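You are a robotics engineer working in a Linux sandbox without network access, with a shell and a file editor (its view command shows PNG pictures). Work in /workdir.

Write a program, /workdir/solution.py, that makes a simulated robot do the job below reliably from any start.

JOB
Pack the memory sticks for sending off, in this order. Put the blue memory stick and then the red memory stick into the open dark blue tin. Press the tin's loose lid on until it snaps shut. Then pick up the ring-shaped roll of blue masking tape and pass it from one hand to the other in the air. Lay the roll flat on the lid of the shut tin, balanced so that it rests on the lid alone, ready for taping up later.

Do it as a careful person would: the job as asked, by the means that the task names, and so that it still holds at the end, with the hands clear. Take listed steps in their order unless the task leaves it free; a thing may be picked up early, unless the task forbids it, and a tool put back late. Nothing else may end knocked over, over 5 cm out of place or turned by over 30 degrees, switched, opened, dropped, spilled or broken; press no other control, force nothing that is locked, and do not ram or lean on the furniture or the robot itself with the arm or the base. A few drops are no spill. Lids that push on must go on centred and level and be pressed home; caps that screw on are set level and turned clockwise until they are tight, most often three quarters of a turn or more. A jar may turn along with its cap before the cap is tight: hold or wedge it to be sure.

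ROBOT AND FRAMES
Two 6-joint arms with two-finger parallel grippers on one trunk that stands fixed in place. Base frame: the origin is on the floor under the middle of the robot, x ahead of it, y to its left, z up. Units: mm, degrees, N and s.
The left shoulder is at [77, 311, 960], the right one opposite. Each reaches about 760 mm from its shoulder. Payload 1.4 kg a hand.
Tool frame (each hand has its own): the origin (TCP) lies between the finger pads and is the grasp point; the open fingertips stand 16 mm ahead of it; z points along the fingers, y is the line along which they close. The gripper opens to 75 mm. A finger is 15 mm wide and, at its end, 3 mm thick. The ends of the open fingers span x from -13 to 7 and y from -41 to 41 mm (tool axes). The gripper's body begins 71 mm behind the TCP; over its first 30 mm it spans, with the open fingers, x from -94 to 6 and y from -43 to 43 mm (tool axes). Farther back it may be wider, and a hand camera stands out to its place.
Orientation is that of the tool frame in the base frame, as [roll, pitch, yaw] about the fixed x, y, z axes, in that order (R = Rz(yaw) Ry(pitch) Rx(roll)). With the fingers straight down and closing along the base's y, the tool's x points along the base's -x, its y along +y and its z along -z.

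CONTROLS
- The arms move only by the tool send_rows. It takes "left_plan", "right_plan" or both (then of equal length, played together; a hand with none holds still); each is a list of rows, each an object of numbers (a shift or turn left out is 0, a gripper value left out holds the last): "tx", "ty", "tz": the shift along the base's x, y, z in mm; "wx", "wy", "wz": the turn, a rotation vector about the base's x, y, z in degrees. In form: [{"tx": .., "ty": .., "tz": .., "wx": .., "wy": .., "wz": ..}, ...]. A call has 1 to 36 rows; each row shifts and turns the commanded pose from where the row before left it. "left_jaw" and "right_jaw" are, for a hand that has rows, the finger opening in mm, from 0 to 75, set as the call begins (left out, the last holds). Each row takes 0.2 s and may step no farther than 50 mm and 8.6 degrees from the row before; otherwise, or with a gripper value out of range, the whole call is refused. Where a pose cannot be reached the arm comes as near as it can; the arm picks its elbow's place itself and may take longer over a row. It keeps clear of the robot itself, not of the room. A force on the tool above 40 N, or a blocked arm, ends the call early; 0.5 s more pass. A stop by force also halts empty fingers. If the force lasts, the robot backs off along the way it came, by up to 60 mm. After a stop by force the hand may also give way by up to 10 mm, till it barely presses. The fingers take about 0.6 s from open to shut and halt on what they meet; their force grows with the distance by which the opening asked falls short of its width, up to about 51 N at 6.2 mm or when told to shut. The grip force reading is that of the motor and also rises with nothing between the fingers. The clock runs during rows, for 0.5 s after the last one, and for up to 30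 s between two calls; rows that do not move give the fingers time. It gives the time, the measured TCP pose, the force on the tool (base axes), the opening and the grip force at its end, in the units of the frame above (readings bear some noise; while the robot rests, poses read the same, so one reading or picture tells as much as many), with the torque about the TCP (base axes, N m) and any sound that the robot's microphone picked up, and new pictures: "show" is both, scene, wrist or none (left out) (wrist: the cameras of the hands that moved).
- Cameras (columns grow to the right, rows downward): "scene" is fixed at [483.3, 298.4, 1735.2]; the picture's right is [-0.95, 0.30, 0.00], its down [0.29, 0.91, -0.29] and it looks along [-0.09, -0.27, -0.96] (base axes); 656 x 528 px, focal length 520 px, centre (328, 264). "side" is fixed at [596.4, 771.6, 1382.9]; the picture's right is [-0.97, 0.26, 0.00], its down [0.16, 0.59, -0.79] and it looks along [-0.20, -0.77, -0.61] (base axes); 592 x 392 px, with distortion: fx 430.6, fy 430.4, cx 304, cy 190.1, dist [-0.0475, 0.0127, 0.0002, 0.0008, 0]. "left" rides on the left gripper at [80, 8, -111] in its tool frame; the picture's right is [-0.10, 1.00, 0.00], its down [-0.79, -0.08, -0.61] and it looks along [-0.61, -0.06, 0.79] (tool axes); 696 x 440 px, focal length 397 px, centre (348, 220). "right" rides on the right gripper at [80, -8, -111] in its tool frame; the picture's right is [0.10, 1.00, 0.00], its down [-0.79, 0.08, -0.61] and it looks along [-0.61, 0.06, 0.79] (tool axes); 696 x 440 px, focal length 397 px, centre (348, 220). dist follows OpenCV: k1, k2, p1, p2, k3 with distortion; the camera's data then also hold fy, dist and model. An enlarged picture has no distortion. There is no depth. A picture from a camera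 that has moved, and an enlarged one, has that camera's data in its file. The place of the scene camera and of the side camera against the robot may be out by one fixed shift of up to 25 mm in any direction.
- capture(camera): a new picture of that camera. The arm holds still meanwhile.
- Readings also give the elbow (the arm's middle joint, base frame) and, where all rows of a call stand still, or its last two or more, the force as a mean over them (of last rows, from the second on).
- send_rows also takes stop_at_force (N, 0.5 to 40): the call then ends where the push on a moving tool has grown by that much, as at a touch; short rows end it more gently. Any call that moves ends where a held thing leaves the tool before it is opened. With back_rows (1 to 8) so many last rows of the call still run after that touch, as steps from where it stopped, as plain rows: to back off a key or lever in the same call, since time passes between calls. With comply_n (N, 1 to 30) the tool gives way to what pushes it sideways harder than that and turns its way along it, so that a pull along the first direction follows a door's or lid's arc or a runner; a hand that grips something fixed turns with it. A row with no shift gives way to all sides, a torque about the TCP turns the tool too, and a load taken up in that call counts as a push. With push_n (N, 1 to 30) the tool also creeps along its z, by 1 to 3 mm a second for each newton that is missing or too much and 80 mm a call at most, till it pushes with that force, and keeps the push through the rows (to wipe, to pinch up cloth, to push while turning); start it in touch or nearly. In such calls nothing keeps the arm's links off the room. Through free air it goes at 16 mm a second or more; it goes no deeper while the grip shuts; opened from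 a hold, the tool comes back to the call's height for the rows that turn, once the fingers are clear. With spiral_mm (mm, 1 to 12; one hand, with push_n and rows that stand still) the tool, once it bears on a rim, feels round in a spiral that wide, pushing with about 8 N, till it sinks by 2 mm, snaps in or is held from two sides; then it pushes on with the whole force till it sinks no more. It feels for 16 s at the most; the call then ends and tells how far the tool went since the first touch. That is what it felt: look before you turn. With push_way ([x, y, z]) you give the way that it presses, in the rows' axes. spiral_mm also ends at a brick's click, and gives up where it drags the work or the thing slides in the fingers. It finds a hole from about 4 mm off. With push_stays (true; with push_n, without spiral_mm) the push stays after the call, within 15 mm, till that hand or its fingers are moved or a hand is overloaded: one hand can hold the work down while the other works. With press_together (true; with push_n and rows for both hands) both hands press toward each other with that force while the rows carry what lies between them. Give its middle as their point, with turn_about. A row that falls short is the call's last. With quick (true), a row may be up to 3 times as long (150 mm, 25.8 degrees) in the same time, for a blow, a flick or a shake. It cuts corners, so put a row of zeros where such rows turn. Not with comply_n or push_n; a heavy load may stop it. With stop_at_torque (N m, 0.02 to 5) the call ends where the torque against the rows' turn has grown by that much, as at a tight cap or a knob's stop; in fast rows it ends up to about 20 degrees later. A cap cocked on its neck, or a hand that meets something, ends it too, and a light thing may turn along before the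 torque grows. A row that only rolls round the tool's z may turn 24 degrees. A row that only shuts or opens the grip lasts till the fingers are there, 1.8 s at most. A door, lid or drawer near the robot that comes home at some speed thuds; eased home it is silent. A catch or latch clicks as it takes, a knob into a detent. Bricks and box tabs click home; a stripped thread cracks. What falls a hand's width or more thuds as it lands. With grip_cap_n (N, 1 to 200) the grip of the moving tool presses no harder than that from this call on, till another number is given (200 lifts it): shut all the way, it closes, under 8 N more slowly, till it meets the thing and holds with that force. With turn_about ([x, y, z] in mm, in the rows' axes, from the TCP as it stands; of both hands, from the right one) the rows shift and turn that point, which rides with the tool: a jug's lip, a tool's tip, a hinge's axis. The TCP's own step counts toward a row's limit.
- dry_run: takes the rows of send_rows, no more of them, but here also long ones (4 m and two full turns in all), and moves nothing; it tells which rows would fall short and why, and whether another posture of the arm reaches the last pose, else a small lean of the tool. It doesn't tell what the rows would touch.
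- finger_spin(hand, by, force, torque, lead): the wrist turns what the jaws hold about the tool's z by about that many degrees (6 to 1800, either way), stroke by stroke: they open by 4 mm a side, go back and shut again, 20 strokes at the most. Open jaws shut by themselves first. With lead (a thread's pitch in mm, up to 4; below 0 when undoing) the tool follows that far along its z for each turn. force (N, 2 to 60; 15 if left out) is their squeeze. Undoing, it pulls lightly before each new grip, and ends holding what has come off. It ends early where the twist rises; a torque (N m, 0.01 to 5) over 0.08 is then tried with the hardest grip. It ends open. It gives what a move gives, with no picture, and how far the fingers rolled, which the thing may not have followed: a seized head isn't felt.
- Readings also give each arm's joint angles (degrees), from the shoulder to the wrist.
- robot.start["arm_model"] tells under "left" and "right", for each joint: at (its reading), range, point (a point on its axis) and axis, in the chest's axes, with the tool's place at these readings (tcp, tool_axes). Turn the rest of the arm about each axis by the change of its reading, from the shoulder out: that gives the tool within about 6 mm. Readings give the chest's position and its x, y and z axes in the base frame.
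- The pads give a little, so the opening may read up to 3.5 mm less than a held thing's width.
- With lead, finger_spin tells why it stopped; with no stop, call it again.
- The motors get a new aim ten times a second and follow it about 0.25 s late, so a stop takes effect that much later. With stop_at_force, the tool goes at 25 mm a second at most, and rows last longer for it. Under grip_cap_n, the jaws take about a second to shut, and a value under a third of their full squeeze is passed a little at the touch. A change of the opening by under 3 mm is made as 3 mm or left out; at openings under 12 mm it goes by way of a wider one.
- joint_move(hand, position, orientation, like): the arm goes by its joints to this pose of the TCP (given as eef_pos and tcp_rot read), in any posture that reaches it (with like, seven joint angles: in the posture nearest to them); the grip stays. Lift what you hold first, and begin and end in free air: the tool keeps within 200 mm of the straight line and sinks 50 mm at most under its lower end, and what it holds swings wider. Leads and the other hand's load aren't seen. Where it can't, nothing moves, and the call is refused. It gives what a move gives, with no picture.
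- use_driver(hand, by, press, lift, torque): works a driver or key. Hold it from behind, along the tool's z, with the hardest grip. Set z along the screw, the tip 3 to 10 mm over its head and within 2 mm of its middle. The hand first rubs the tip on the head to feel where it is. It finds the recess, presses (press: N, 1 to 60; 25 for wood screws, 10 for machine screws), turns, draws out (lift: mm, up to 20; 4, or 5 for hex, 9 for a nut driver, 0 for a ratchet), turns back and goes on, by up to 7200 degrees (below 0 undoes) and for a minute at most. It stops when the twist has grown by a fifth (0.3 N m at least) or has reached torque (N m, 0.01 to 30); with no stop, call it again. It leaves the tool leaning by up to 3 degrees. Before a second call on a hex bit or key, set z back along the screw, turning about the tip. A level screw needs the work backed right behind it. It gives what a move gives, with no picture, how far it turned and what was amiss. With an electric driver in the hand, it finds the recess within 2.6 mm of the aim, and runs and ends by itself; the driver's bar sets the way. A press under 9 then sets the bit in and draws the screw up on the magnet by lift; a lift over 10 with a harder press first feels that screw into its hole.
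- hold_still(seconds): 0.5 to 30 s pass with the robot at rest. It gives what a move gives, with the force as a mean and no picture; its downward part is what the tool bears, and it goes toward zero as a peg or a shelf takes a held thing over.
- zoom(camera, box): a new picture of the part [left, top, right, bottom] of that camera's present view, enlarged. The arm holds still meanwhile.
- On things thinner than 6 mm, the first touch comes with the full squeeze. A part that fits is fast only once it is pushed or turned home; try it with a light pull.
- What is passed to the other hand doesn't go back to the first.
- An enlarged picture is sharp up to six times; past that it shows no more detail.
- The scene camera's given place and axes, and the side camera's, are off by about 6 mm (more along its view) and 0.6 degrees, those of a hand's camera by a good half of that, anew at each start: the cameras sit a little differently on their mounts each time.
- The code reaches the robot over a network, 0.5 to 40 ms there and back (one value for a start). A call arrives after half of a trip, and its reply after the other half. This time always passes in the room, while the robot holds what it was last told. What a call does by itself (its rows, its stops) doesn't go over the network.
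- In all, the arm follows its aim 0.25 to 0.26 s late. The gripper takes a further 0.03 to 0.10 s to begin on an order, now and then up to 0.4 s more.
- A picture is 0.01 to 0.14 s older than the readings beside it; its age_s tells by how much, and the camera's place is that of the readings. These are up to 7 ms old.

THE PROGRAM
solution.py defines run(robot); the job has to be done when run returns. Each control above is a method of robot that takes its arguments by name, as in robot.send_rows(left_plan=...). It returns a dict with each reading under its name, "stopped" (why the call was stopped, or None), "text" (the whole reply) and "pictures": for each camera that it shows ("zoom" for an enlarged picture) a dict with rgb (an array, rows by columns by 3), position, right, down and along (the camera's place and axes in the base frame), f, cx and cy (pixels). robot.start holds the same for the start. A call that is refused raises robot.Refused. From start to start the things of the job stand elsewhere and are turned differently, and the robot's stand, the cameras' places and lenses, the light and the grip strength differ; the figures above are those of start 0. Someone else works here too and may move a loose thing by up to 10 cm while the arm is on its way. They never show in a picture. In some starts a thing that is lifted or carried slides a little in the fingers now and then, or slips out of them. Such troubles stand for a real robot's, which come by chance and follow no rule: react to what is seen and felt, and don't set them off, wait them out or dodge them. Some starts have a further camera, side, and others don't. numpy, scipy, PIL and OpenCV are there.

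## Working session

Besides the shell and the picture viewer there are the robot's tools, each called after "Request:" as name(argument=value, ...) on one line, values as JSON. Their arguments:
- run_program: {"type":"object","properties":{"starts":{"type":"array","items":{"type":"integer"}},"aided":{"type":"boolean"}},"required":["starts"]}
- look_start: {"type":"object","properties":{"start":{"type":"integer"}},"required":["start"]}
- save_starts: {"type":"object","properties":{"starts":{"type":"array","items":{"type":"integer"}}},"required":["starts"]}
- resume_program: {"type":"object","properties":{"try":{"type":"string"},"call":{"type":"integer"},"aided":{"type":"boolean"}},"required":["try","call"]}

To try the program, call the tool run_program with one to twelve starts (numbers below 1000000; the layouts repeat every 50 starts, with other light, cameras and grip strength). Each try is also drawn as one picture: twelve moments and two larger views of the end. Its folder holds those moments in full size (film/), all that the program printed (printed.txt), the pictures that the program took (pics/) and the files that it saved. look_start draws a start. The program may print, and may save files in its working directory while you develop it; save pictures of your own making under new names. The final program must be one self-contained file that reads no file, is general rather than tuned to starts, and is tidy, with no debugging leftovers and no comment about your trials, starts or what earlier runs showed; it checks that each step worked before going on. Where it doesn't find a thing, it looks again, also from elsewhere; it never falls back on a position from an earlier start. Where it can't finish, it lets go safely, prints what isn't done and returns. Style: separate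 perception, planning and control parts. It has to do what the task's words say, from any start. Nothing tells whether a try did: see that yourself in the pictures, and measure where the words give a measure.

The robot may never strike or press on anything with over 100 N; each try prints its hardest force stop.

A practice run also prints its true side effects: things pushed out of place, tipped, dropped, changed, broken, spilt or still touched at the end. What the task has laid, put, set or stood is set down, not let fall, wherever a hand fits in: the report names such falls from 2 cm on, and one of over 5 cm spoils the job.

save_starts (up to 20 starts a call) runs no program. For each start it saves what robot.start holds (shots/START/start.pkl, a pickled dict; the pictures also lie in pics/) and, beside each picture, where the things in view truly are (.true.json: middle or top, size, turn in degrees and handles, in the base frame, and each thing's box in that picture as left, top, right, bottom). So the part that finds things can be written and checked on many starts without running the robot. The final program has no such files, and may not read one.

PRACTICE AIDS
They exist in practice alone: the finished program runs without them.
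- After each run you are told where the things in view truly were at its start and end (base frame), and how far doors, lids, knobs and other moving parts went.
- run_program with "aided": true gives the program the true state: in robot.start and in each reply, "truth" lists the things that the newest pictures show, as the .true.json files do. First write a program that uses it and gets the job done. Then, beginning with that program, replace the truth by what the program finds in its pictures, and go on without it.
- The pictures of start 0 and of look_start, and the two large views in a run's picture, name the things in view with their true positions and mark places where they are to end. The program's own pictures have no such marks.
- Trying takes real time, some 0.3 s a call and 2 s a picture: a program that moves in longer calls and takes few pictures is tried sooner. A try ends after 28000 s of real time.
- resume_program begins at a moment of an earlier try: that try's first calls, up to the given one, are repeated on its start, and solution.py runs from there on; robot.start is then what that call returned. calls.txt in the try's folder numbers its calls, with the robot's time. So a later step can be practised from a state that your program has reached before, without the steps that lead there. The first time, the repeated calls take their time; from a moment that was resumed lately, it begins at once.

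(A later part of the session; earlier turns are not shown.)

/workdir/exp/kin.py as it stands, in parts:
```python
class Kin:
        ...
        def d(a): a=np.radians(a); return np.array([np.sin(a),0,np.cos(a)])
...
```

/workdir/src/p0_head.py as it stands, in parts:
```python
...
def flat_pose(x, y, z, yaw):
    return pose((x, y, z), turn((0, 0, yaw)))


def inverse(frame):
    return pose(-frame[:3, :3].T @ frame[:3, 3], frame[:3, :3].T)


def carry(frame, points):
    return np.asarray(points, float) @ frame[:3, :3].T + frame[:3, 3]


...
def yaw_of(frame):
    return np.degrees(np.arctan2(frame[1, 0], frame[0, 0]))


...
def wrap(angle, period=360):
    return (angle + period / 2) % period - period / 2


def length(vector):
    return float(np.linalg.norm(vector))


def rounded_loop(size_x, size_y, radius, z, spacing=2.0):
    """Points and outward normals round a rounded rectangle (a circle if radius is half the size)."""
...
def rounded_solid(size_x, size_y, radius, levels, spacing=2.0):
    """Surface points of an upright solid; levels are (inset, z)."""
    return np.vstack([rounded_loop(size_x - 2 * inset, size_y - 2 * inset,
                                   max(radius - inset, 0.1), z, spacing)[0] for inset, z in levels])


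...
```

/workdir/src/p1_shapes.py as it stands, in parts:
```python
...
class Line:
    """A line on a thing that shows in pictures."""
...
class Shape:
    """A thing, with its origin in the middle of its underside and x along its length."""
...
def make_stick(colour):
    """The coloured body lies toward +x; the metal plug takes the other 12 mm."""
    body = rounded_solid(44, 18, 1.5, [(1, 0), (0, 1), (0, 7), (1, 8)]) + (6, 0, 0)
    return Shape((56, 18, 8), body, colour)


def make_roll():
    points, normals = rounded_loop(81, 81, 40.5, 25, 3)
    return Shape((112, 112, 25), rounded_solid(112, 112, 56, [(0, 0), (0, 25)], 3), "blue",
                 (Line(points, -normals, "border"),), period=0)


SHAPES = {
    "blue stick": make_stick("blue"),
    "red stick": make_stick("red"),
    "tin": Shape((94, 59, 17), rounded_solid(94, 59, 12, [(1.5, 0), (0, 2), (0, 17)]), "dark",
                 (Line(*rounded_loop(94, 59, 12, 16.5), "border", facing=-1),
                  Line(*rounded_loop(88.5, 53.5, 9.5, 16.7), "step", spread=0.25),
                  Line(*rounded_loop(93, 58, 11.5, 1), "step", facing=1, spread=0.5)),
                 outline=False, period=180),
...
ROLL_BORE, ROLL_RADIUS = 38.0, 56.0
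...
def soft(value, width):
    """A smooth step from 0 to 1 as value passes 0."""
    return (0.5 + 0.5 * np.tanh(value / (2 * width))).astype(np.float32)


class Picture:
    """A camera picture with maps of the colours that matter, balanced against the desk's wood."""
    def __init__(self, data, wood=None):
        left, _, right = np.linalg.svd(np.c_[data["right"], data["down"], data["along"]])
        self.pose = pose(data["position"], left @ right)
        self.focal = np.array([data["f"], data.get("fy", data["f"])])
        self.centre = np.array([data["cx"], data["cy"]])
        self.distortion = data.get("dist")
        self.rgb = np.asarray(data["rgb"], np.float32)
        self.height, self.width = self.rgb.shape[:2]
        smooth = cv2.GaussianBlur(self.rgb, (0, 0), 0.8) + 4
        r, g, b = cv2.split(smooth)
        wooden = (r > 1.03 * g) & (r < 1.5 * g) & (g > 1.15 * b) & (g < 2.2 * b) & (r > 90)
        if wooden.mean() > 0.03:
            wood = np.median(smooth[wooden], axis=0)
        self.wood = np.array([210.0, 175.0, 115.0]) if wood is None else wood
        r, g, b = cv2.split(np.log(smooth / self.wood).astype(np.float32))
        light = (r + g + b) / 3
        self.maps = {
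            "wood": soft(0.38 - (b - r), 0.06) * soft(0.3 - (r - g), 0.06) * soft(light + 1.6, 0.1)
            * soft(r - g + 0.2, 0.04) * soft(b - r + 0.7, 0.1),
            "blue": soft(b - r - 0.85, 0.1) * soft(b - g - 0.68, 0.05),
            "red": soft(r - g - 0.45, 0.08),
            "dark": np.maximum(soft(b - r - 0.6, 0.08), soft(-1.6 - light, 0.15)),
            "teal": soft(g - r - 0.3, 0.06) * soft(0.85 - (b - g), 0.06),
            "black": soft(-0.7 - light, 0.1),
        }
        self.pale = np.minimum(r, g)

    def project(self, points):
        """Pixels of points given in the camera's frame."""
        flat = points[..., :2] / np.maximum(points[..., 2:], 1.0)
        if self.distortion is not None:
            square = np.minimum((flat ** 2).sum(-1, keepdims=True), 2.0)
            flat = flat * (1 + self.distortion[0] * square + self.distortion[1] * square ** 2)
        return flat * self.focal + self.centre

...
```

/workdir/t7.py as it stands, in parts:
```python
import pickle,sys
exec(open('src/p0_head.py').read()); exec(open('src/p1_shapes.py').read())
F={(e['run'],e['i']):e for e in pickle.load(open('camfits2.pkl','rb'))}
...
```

View /workdir/pics/a.png

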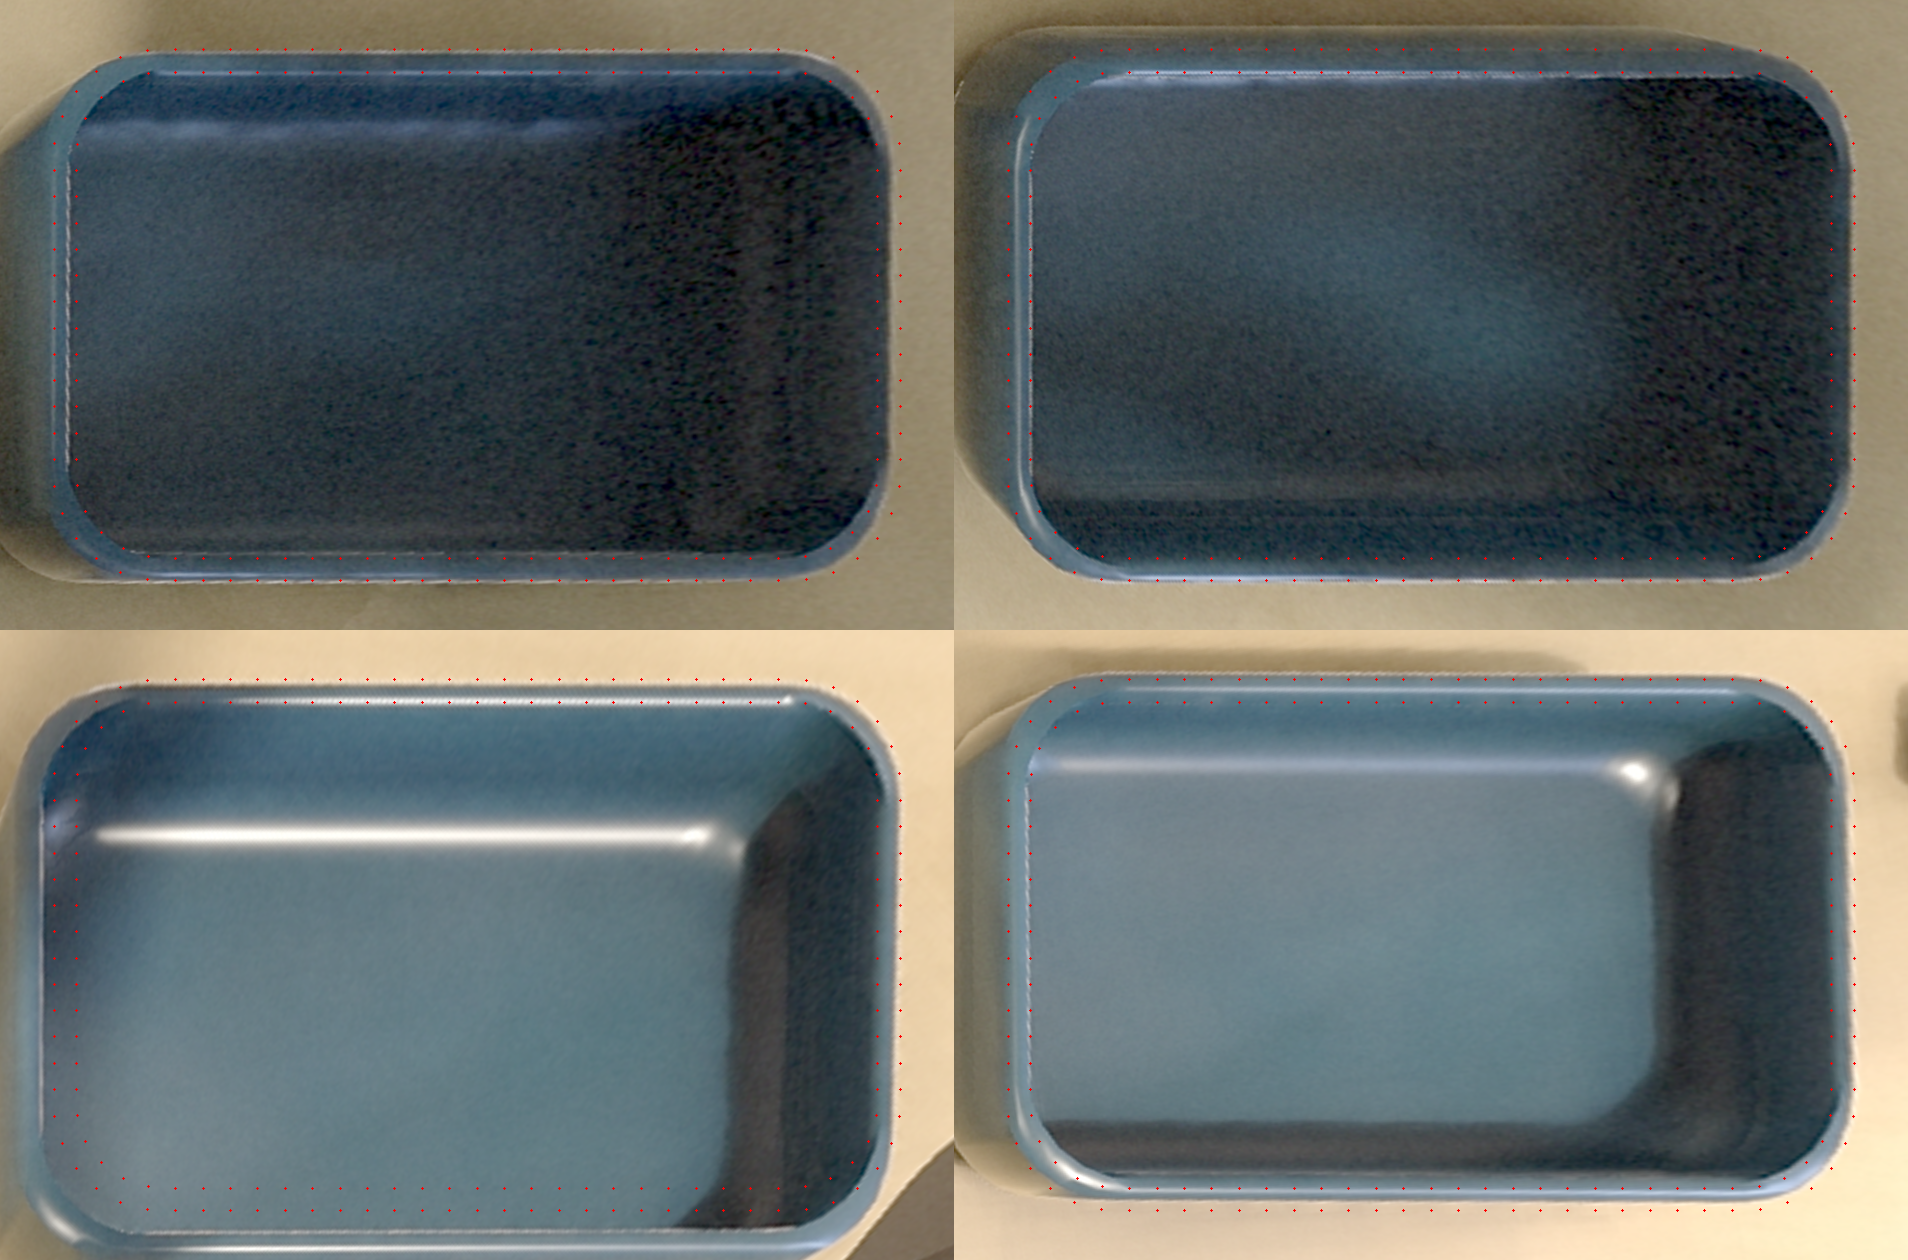

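```bash
cd /workdir; python3 - <<'E'
s=open('src/p1_shapes.py').read()
s=s.replace('''    body = rounded_solid(44, 18, 1.5, [(1, 0), (0, 1), (0, 7), (1, 8)]) + (6, 0, 0)''','''    body = rounded_solid(43.5, 17.6, 1.7, [(1, 0), (0, 1), (0, 6.9), (1, 7.9)]) + (6, 0, 0)''')
s=s.replace('''rounded_loop(81, 81, 40.5, 25, 3)
    return Shape((112, 112, 25), rounded_solid(112, 112, 56, [(0, 0), (0, 25)], 3), "blue",''','''rounded_loop(82.3, 82.3, 41.15, 24.9, 3)
    return Shape((112, 112, 25), rounded_solid(111.7, 111.7, 55.85, [(0, 0), (0, 24.8)], 3), "blue",''')
s=s.replace('''(Line(*rounded_loop(94, 59, 12, 16.5), "border", facing=-1),
                  Line(*rounded_loop(88.5, 53.5, 9.5, 16.7), "step", spread=0.25),
                  Line(*rounded_loop(93, 58, 11.5, 1), "step", facing=1, spread=0.5)),''','''(Line(*rounded_loop(93.6, 58.6, 12, 16.2), "border", facing=-1),
                  Line(*rounded_loop(88, 53, 9.5, 16.2), "step", facing=1, spread=0.3),
                  Line(*rounded_loop(92.4, 57.4, 11.5, 1.5), "step", facing=1, spread=0.5)),''')
s=s.replace('''        self.pale = np.minimum(r, g)
''','''        self.maps["pale"] = soft(np.minimum(r, g) + 0.55, 0.15) * soft(b - r - 0.25, 0.08)
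''')
open('src/p1_shapes.py','w').write(s)
E
cat > src/p2_find.py <<'E'


# ======================================================================================
# Perception: finding things roughly
# ======================================================================================

@dataclass
class Sighting:
    frame: np.ndarray
    score: float


def outside_by(x, y, size_x, size_y, radius):
    """Signed distance to a rounded rectangle."""
    dx, dy = np.abs(x) - size_x / 2 + radius, np.abs(y) - size_y / 2 + radius
    return np.hypot(np.maximum(dx, 0), np.maximum(dy, 0)) + np.minimum(np.maximum(dx, dy), 0) - radius


class TopView:
    """A picture's colour maps as seen from straight above, on a level plane."""

    def __init__(self, picture, camera, hidden, area, z, cell):
        (x0, x1), (y0, y1) = area
        self.x, self.y = np.meshgrid(np.arange(x0, x1, cell), np.arange(y0, y1, cell))
        self.eye, self.z, self.cell = camera[:3, 3], z, cell
        points = carry(inverse(camera), np.dstack([self.x, self.y, np.full_like(self.x, z)]))
        grid = (picture.project(points) - 0.5).astype(np.float32)
        self.seen = cv2.remap((hidden == 0).astype(np.float32), grid, None, cv2.INTER_NEAREST)
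        self.seen[points[..., 2] < 30] = 0
        self.maps = {name: cv2.remap(values, grid, None, cv2.INTER_LINEAR)
                     for name, values in picture.maps.items()}

    def evidence(self, name):
        """For each region of a thing's pattern: its weight and a map from -1 (against) to 1 (for)."""
        maps, colour = self.maps, SHAPES[name].colour
        own = maps[colour]
        if name == "roll":
            return {"face": (0.6, 2 * own - 1), "around": (0.25, 1 - 2 * own), "bore": (0.15, 1 - 2 * own)}
        around = maps["wood"] - own
        if name == "lid":
            face = 1 - 2 * maps["wood"] - 2 * maps["red"] - maps["blue"]
            return {"face": (0.4, face), "band": (0.3, 2 * maps["red"] - 1), "around": (0.3, around)}
        if name == "tin":
            return {"face": (0.55, own + maps["red"] - maps["wood"]), "around": (0.45, around)}
        return {"face": (0.45, 2 * own - 1), "label": (0.15, 1 - 2 * maps["wood"] - 0.5 * own),
                "plug": (0.07, 1 - 2 * maps["wood"] - 2 * own), "around": (0.33, around)}

    def pattern(self, name, yaw, smear):
        """Masks of a thing's regions; smear is where its foot shows against its top."""
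        size_x, size_y, _ = SHAPES[name].size
        half = int((np.hypot(size_x, size_y) / 2 + 8 + length(smear)) / self.cell)
        x, y = np.meshgrid(*[np.arange(-half, half + 1) * self.cell] * 2)
        cos, sin = np.cos(np.radians(yaw)), np.sin(np.radians(yaw))

        def local(part):
            dx, dy = x - part * smear[0], y - part * smear[1]
            return cos * dx + sin * dy, cos * dy - sin * dx

        def edge(u, v):
            if "stick" in name:
                return np.minimum(outside_by(u - 6, v, 44, 18, 2), outside_by(u + 22, v, 12, 12, 1))
            return outside_by(u, v, size_x, size_y, ROLL_RADIUS if name == "roll" else 12)

        u, v = local(0)
        top = edge(u, v)
        whole = np.min([edge(*local(part)) for part in (0, 0.5, 1)], axis=0)
        regions = {"face": top < -1, "around": (whole > 1.5) & (whole < 7)}
        if name == "roll":
            regions["face"] &= top > -14
            regions["bore"] = (top < -17) & (top > -26)
        elif name == "lid":
            band = outside_by(u + 32.7, v, 14.5, 48, 0)
            regions["band"] = band < -1
            regions["face"] &= band > 2
        elif name == "tin":
            regions["face"] &= top > -12
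        else:
            regions["label"] = outside_by(u - 6, v, 32, 8, 0) < 0
            regions["plug"] = regions["face"] & (u < -18)
            regions["face"] &= (u > -15) & ~regions["label"]
        return regions

    def search(self, name, allowed=None):
        """The best place of a thing whose top lies in this plane."""
        shape = SHAPES[name]
        height = shape.size[2]
        middle = np.array([self.x.mean(), self.y.mean()])
        smear = (self.eye[:2] - middle) * height / max(self.eye[2] - self.z + height, 30)
        evidence = {region: (weight, (np.clip(values, -1, 1) * self.seen).astype(np.float32))
                    for region, (weight, values) in self.evidence(name).items()}
        yaws = np.arange(0, shape.period, 10.0) if shape.period else np.zeros(1)
        scores = []
        for yaw in yaws:
            total = 0
            for region, mask in self.pattern(name, yaw, smear).items():
                weight, values = evidence[region]
                kernel = mask.astype(np.float32) * weight / max(mask.sum(), 1)
                total = total + cv2.filter2D(values, -1, kernel, borderType=cv2.BORDER_CONSTANT)
            scores.append(total if allowed is None else np.where(allowed(self.x, self.y), total, -1))
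        scores = np.array(scores)
        k, row, column = np.unravel_index(scores.argmax(), scores.shape)
        before, best, after = scores[[k - 1, k, (k + 1) % len(yaws)], row, column]
        yaw = yaws[k] + 5 * (before - after) / min(before - 2 * best + after, -1e-6)
        return Sighting(flat_pose(self.x[row, column], self.y[row, column], self.z - height, yaw), float(best))
E
cat > t8.py <<'E'
import pickle,sys,json,time
for f in ('p0_head','p1_shapes','p2_find'): exec(open(f'src/{f}.py').read())
np.set_printoptions(precision=2,suppress=True,linewidth=170)
def tname(t):
    n=t['name']
    if n=='memory stick': return 'blue stick' if t['centre'][1]>0 else 'red stick'
    return {'tin':'tin','tin lid':'lid','masking tape':'roll'}.get(n)
def tpose(t): return flat_pose(*t['centre'][:2],750,t['yaw']+(90 if t['name']=='memory stick' else 0))
if __name__=='__main__':
  camn=sys.argv[1]
  for i in range(30):
    s=pickle.load(open(f'shots/{i}/start.pkl','rb'))
    T={tname(t):tpose(t) for c in ('scene','side') for t in json.load(open(f'shots/{i}/pics/000_{c}.true.json'))['things'] if tname(t)}
    pic=Picture(s['pictures'][camn]); hid=np.zeros((pic.height,pic.width),np.uint8); out=[]; t0=time.time(); found={}
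    for n in ('roll','lid','tin','red stick','blue stick'):
        tv=TopView(pic,pic.pose,hid,((250,780),(-480,500)),750+SHAPES[n].size[2],2.0)
        def free(x,y):
            ok=np.ones(x.shape,bool)
            for m,F in found.items(): ok&=np.hypot(x-F[0,3],y-F[1,3])>45
            return ok
        r=tv.search(n,free); d=r.frame[:2,3]-T[n][:2,3]
        r2=tv.search(n,lambda x,y:free(x,y)&(np.hypot(x-r.frame[0,3],y-r.frame[1,3])>40))
        if r.score>0.5: found[n]=r.frame
        out.append(f"{n[:4]} {r.score:.2f}/{r2.score:.2f} {d[0]:3.0f} {d[1]:3.0f} {wrap(yaw_of(r.frame)-yaw_of(T[n]),SHAPES[n].period or 1):4.0f}")
    print(i,'|'.join(out))
E
time python3 t8.py scene
```

```text
0 roll 0.57/0.34  -8 -22    0|lid 0.83/0.33   0 -14    1|tin 0.80/0.57  -2 -17    0|red  0.55/0.47 146 356  -90|blue 0.60/0.56  -4 -18   -0
1 roll 0.77/0.28  31 -13    0|lid 0.92/0.34  30 -14   -1|tin 0.91/0.57  30 -14   -1|red  0.60/0.54 186 356  -90|blue 0.71/0.56  32 -14   -0
2 roll 0.69/0.07   5 -11    0|lid 0.59/0.35   0  -8   -0|tin 0.85/0.46   1  -9   -0|red  0.55/0.50 156 362  -90|blue 0.72/0.43   2 -10   -1
3 roll 0.42/0.34   8 -13    0|lid 0.86/0.31   4  -8   -0|tin 0.88/0.56   3  -8   -1|red  0.56/0.53 156 360  -90|blue 0.66/0.56   4 -12   -2
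4 roll 0.58/0.24 -16 -12    0|lid 0.41/0.33 -18  -8   -0|tin 0.88/0.63 -17  -9   -1|red  0.64/0.47 136 362  -90|blue 0.67/0.48 -18 -10   -2
5 roll 0.41/0.34   7  -8    0|lid 0.81/0.30   8  -6    0|tin 0.80/0.54   7  -6    2|red  0.55/0.46 162 366  -90|blue 0.56/0.54   8  -6    0
6 roll 0.55/0.35 -11  13    0|lid 0.87/0.33  -8  22   -0|tin 0.86/0.58  -7  20    0|red  0.66/0.54 140 388  -90|blue 0.64/0.55 -10  16   -0
7 roll 0.49/0.34  17  -9    0|lid 0.79/0.35  20  -6    1|tin 0.87/0.58  21  -7    2|red  0.58/0.52 170 364  -90|blue 0.56/0.49 166 -238  -90
8 roll 0.69/0.35  22   2    0|lid 0.81/0.32  24  10    0|tin 0.85/0.58  22   7   -1|red  0.58/0.56 174 376  -90|blue 0.57/0.56  22   4   -1
9 roll 0.79/0.36 -16 -14    0|lid 0.90/0.41 -12 -12    0|tin 0.86/0.57 -13 -12    1|red  0.57/0.42 138 358  -90|blue 0.64/0.54 -14 -14   -0
10 roll 0.59/0.23   7 -10    0|lid 0.52/0.33   4  -4   -0|tin 0.76/0.55   8  -6   -0|red  0.62/0.37 160 364  -90|blue 0.58/0.53   6  -6   -1
11 roll 0.41/0.33  12 -35    0|lid 0.87/0.32  12 -24   -0|tin 0.83/0.55  11 -30   -0|red  0.62/0.52 162 344  -90|blue 0.64/0.53  10 -28   -0
12 roll 0.31/0.23  26 -13    0|lid 0.34/0.34  28  -6    1|tin 0.85/0.54  27  -7    1|red  0.56/0.20 178 364  -90|blue 0.60/0.57  26 -10   -1
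13 roll 0.78/0.33   4  17    0|lid 0.84/0.32   4  24   -0|tin 0.90/0.56   4  21   -0|red  0.56/0.55 156 390  -90|blue 0.68/0.57   4  20   -0
14 roll 0.49/0.36  10 -17    0|lid 0.85/0.34   6 -16    0|tin 0.93/0.58   8 -14   -0|red  0.59/0.50 160 354  -90|blue 0.68/0.57   8 -16   -0
15 roll 0.67/0.34  -6 -29    0|lid 0.90/0.34  -4 -22    0|tin 0.82/0.53  -3 -25   -0|red  0.47/0.43 146 346  -90|blue 0.58/0.55  -6 -26   -1
16 roll 0.70/0.36  18  -1    0|lid 0.91/0.33  16   2   -0|tin 0.90/0.58  16   3   -0|red  0.63/0.55 170 370  -90|blue 0.71/0.54  16   0   -1
17 roll 0.83/0.37 -10  23    0|lid 0.93/0.36  -4  22    0|tin 0.94/0.56  -6  23    1|red  0.73/0.63 146 396  -90|blue 0.78/0.57  -8  22   -0
18 roll 0.63/0.31  12 -10    0|lid 0.86/0.34  10  -8   -0|tin 0.87/0.63  10  -9   -0|red  0.61/0.53 164 362  -90|blue 0.60/0.55  10 -10   -2
19 roll 0.23/0.23 173 -513    0|lid 0.36/0.32   2 -10    0|tin 0.81/0.53   4 -11   -1|red  0.61/0.47 154 362  -90|blue 0.65/0.56   0 -12   -1
20 roll 0.62/0.37 -19   1    0|lid 0.84/0.32 -18   8    1|tin 0.85/0.58 -19   7    0|red  0.60/0.40 132 376  -90|blue 0.59/0.57 -20   4   -2
21 roll 0.25/0.18  -7 -25    0|lid 0.38/0.32 -10 -20    0|tin 0.88/0.58  -8 -22   -0|red  0.61/0.23 144 350  -90|blue 0.63/0.50 -10 -22   -1
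22 roll 0.68/0.36  25  14    0|lid 0.84/0.30  18  24   -1|tin 0.74/0.58  23  24    1|red  0.51/0.36 172 388  -90|blue 0.59/0.56  20  18   -1
23 roll 0.70/0.38 -10  -3    0|lid 0.89/0.35  -8  -2    0|tin 0.91/0.58  -8  -1    1|red  0.62/0.28 144 370  -90|blue 0.62/0.54 -10  -2    0
24 roll 0.80/0.34  13  23    0|lid 0.65/0.34  14  28    0|tin 0.83/0.54  15  25   -1|red  0.57/0.54 166 396  -90|blue 0.69/0.56  14  24    1
25 roll 0.32/0.32 272 -436    0|lid 0.41/0.31   6  10    0|tin 0.74/0.59   7   9    0|red  0.46/0.19 158 380  -90|blue 0.55/0.55 152 -224  -90
26 roll 0.34/0.32 260 -388    0|lid 0.87/0.34 -12  10    0|tin 0.83/0.57 -11   7    1|red  0.54/0.43 138 380  -90|blue 0.55/0.49 134 -222  -90
27 roll 0.52/0.36  -5  -9    0|lid 0.84/0.34   0 -10    1|tin 0.88/0.56  -3  -9    0|red  0.56/0.29 150 364  -90|blue 0.53/0.53 146 -242  -90
28 roll 0.51/0.36 -15  -5   -0|lid 0.86/0.35 -20   4   -0|tin 0.86/0.57 -18   3    0|red  0.55/0.36 132 370  -90|blue 0.58/0.56 -18  -2   -1
29 roll 0.34/0.31 276 -262    0|lid 0.82/0.32 -12  16    1|tin 0.78/0.54 -10  17    0|red  0.62/0.12 -12  18   -1|blue 0.74/0.54 -14  16   -0
real	2m46.407s
user	2m46.865s
sys	0m0.176s
```

```bash
cd /workdir; ls -la . src exp; wc -l src/* exp/*
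```

```text
.:
total 196
drwxr-xr-x  8 agent agent  4096 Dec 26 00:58 .
drwxr-xr-x 22 root  root   4096 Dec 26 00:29 ..
-rw-r--r--  1 agent agent 44622 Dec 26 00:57 camfits.pkl
-rw-r--r--  1 agent agent 66119 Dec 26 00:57 camfits2.pkl
drwxr-xr-x  2 agent agent  4096 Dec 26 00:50 exp
drwxr-xr-x  2 agent agent  4096 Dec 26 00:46 pics
drwxr-xr-x  8 agent agent  4096 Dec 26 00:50 runs
drwxr-xr-x 32 agent agent  4096 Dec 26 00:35 shots
-rw-r--r--  1 agent agent  7182 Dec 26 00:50 solution.py
drwxr-xr-x  2 agent agent  4096 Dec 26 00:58 src
drwxr-xr-x  3 agent agent  4096 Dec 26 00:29 start0
-rw-r--r--  1 agent agent   888 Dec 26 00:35 summ.py
-rw-r--r--  1 agent agent  1100 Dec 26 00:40 t1.py
-rw-r--r--  1 agent agent  1532 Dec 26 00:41 t2.py
-rw-r--r--  1 agent agent  2531 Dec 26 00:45 t3.py
-rw-r--r--  1 agent agent  2252 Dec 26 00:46 t4.py
-rw-r--r--  1 agent agent  3481 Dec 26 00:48 t5.py
-rw-r--r--  1 agent agent  5822 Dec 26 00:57 t6.py
-rw-r--r--  1 agent agent  1221 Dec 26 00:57 t7.py
-rw-r--r--  1 agent agent  1488 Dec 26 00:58 t8.py

exp:
total 44
drwxr-xr-x 2 agent agent 4096 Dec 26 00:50 .
drwxr-xr-x 8 agent agent 4096 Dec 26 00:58 ..
-rw-r--r-- 1 agent agent 1967 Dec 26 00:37 base.py
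-rw-r--r-- 1 agent agent 1742 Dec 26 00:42 ctl.py
-rw-r--r-- 1 agent agent 1548 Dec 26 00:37 e1.py
-rw-r--r-- 1 agent agent 1913 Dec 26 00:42 e2.py
-rw-r--r-- 1 agent agent 1849 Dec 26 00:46 e3.py
-rw-r--r-- 1 agent agent 1848 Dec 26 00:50 e4.py
-rw-r--r-- 1 agent agent 1625 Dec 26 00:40 kin.py
-rw-r--r-- 1 agent agent 2938 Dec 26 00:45 vis.py
-rw-r--r-- 1 agent agent 1625 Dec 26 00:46 vis2.py

src:
total 36
drwxr-xr-x 2 agent agent  4096 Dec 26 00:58 .
drwxr-xr-x 8 agent agent  4096 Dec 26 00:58 ..
-rw-r--r-- 1 agent agent  6541 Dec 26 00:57 p0_head.py
-rw-r--r-- 1 agent agent 10061 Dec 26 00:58 p1_shapes.py
-rw-r--r-- 1 agent agent  5251 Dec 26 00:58 p2_find.py
  166 src/p0_head.py
  198 src/p1_shapes.py
  104 src/p2_find.py
   37 exp/base.py
   33 exp/ctl.py
   23 exp/e1.py
   38 exp/e2.py
   30 exp/e3.py
   36 exp/e4.py
   30 exp/kin.py
   53 exp/vis.py
   33 exp/vis2.py
  781 total
```

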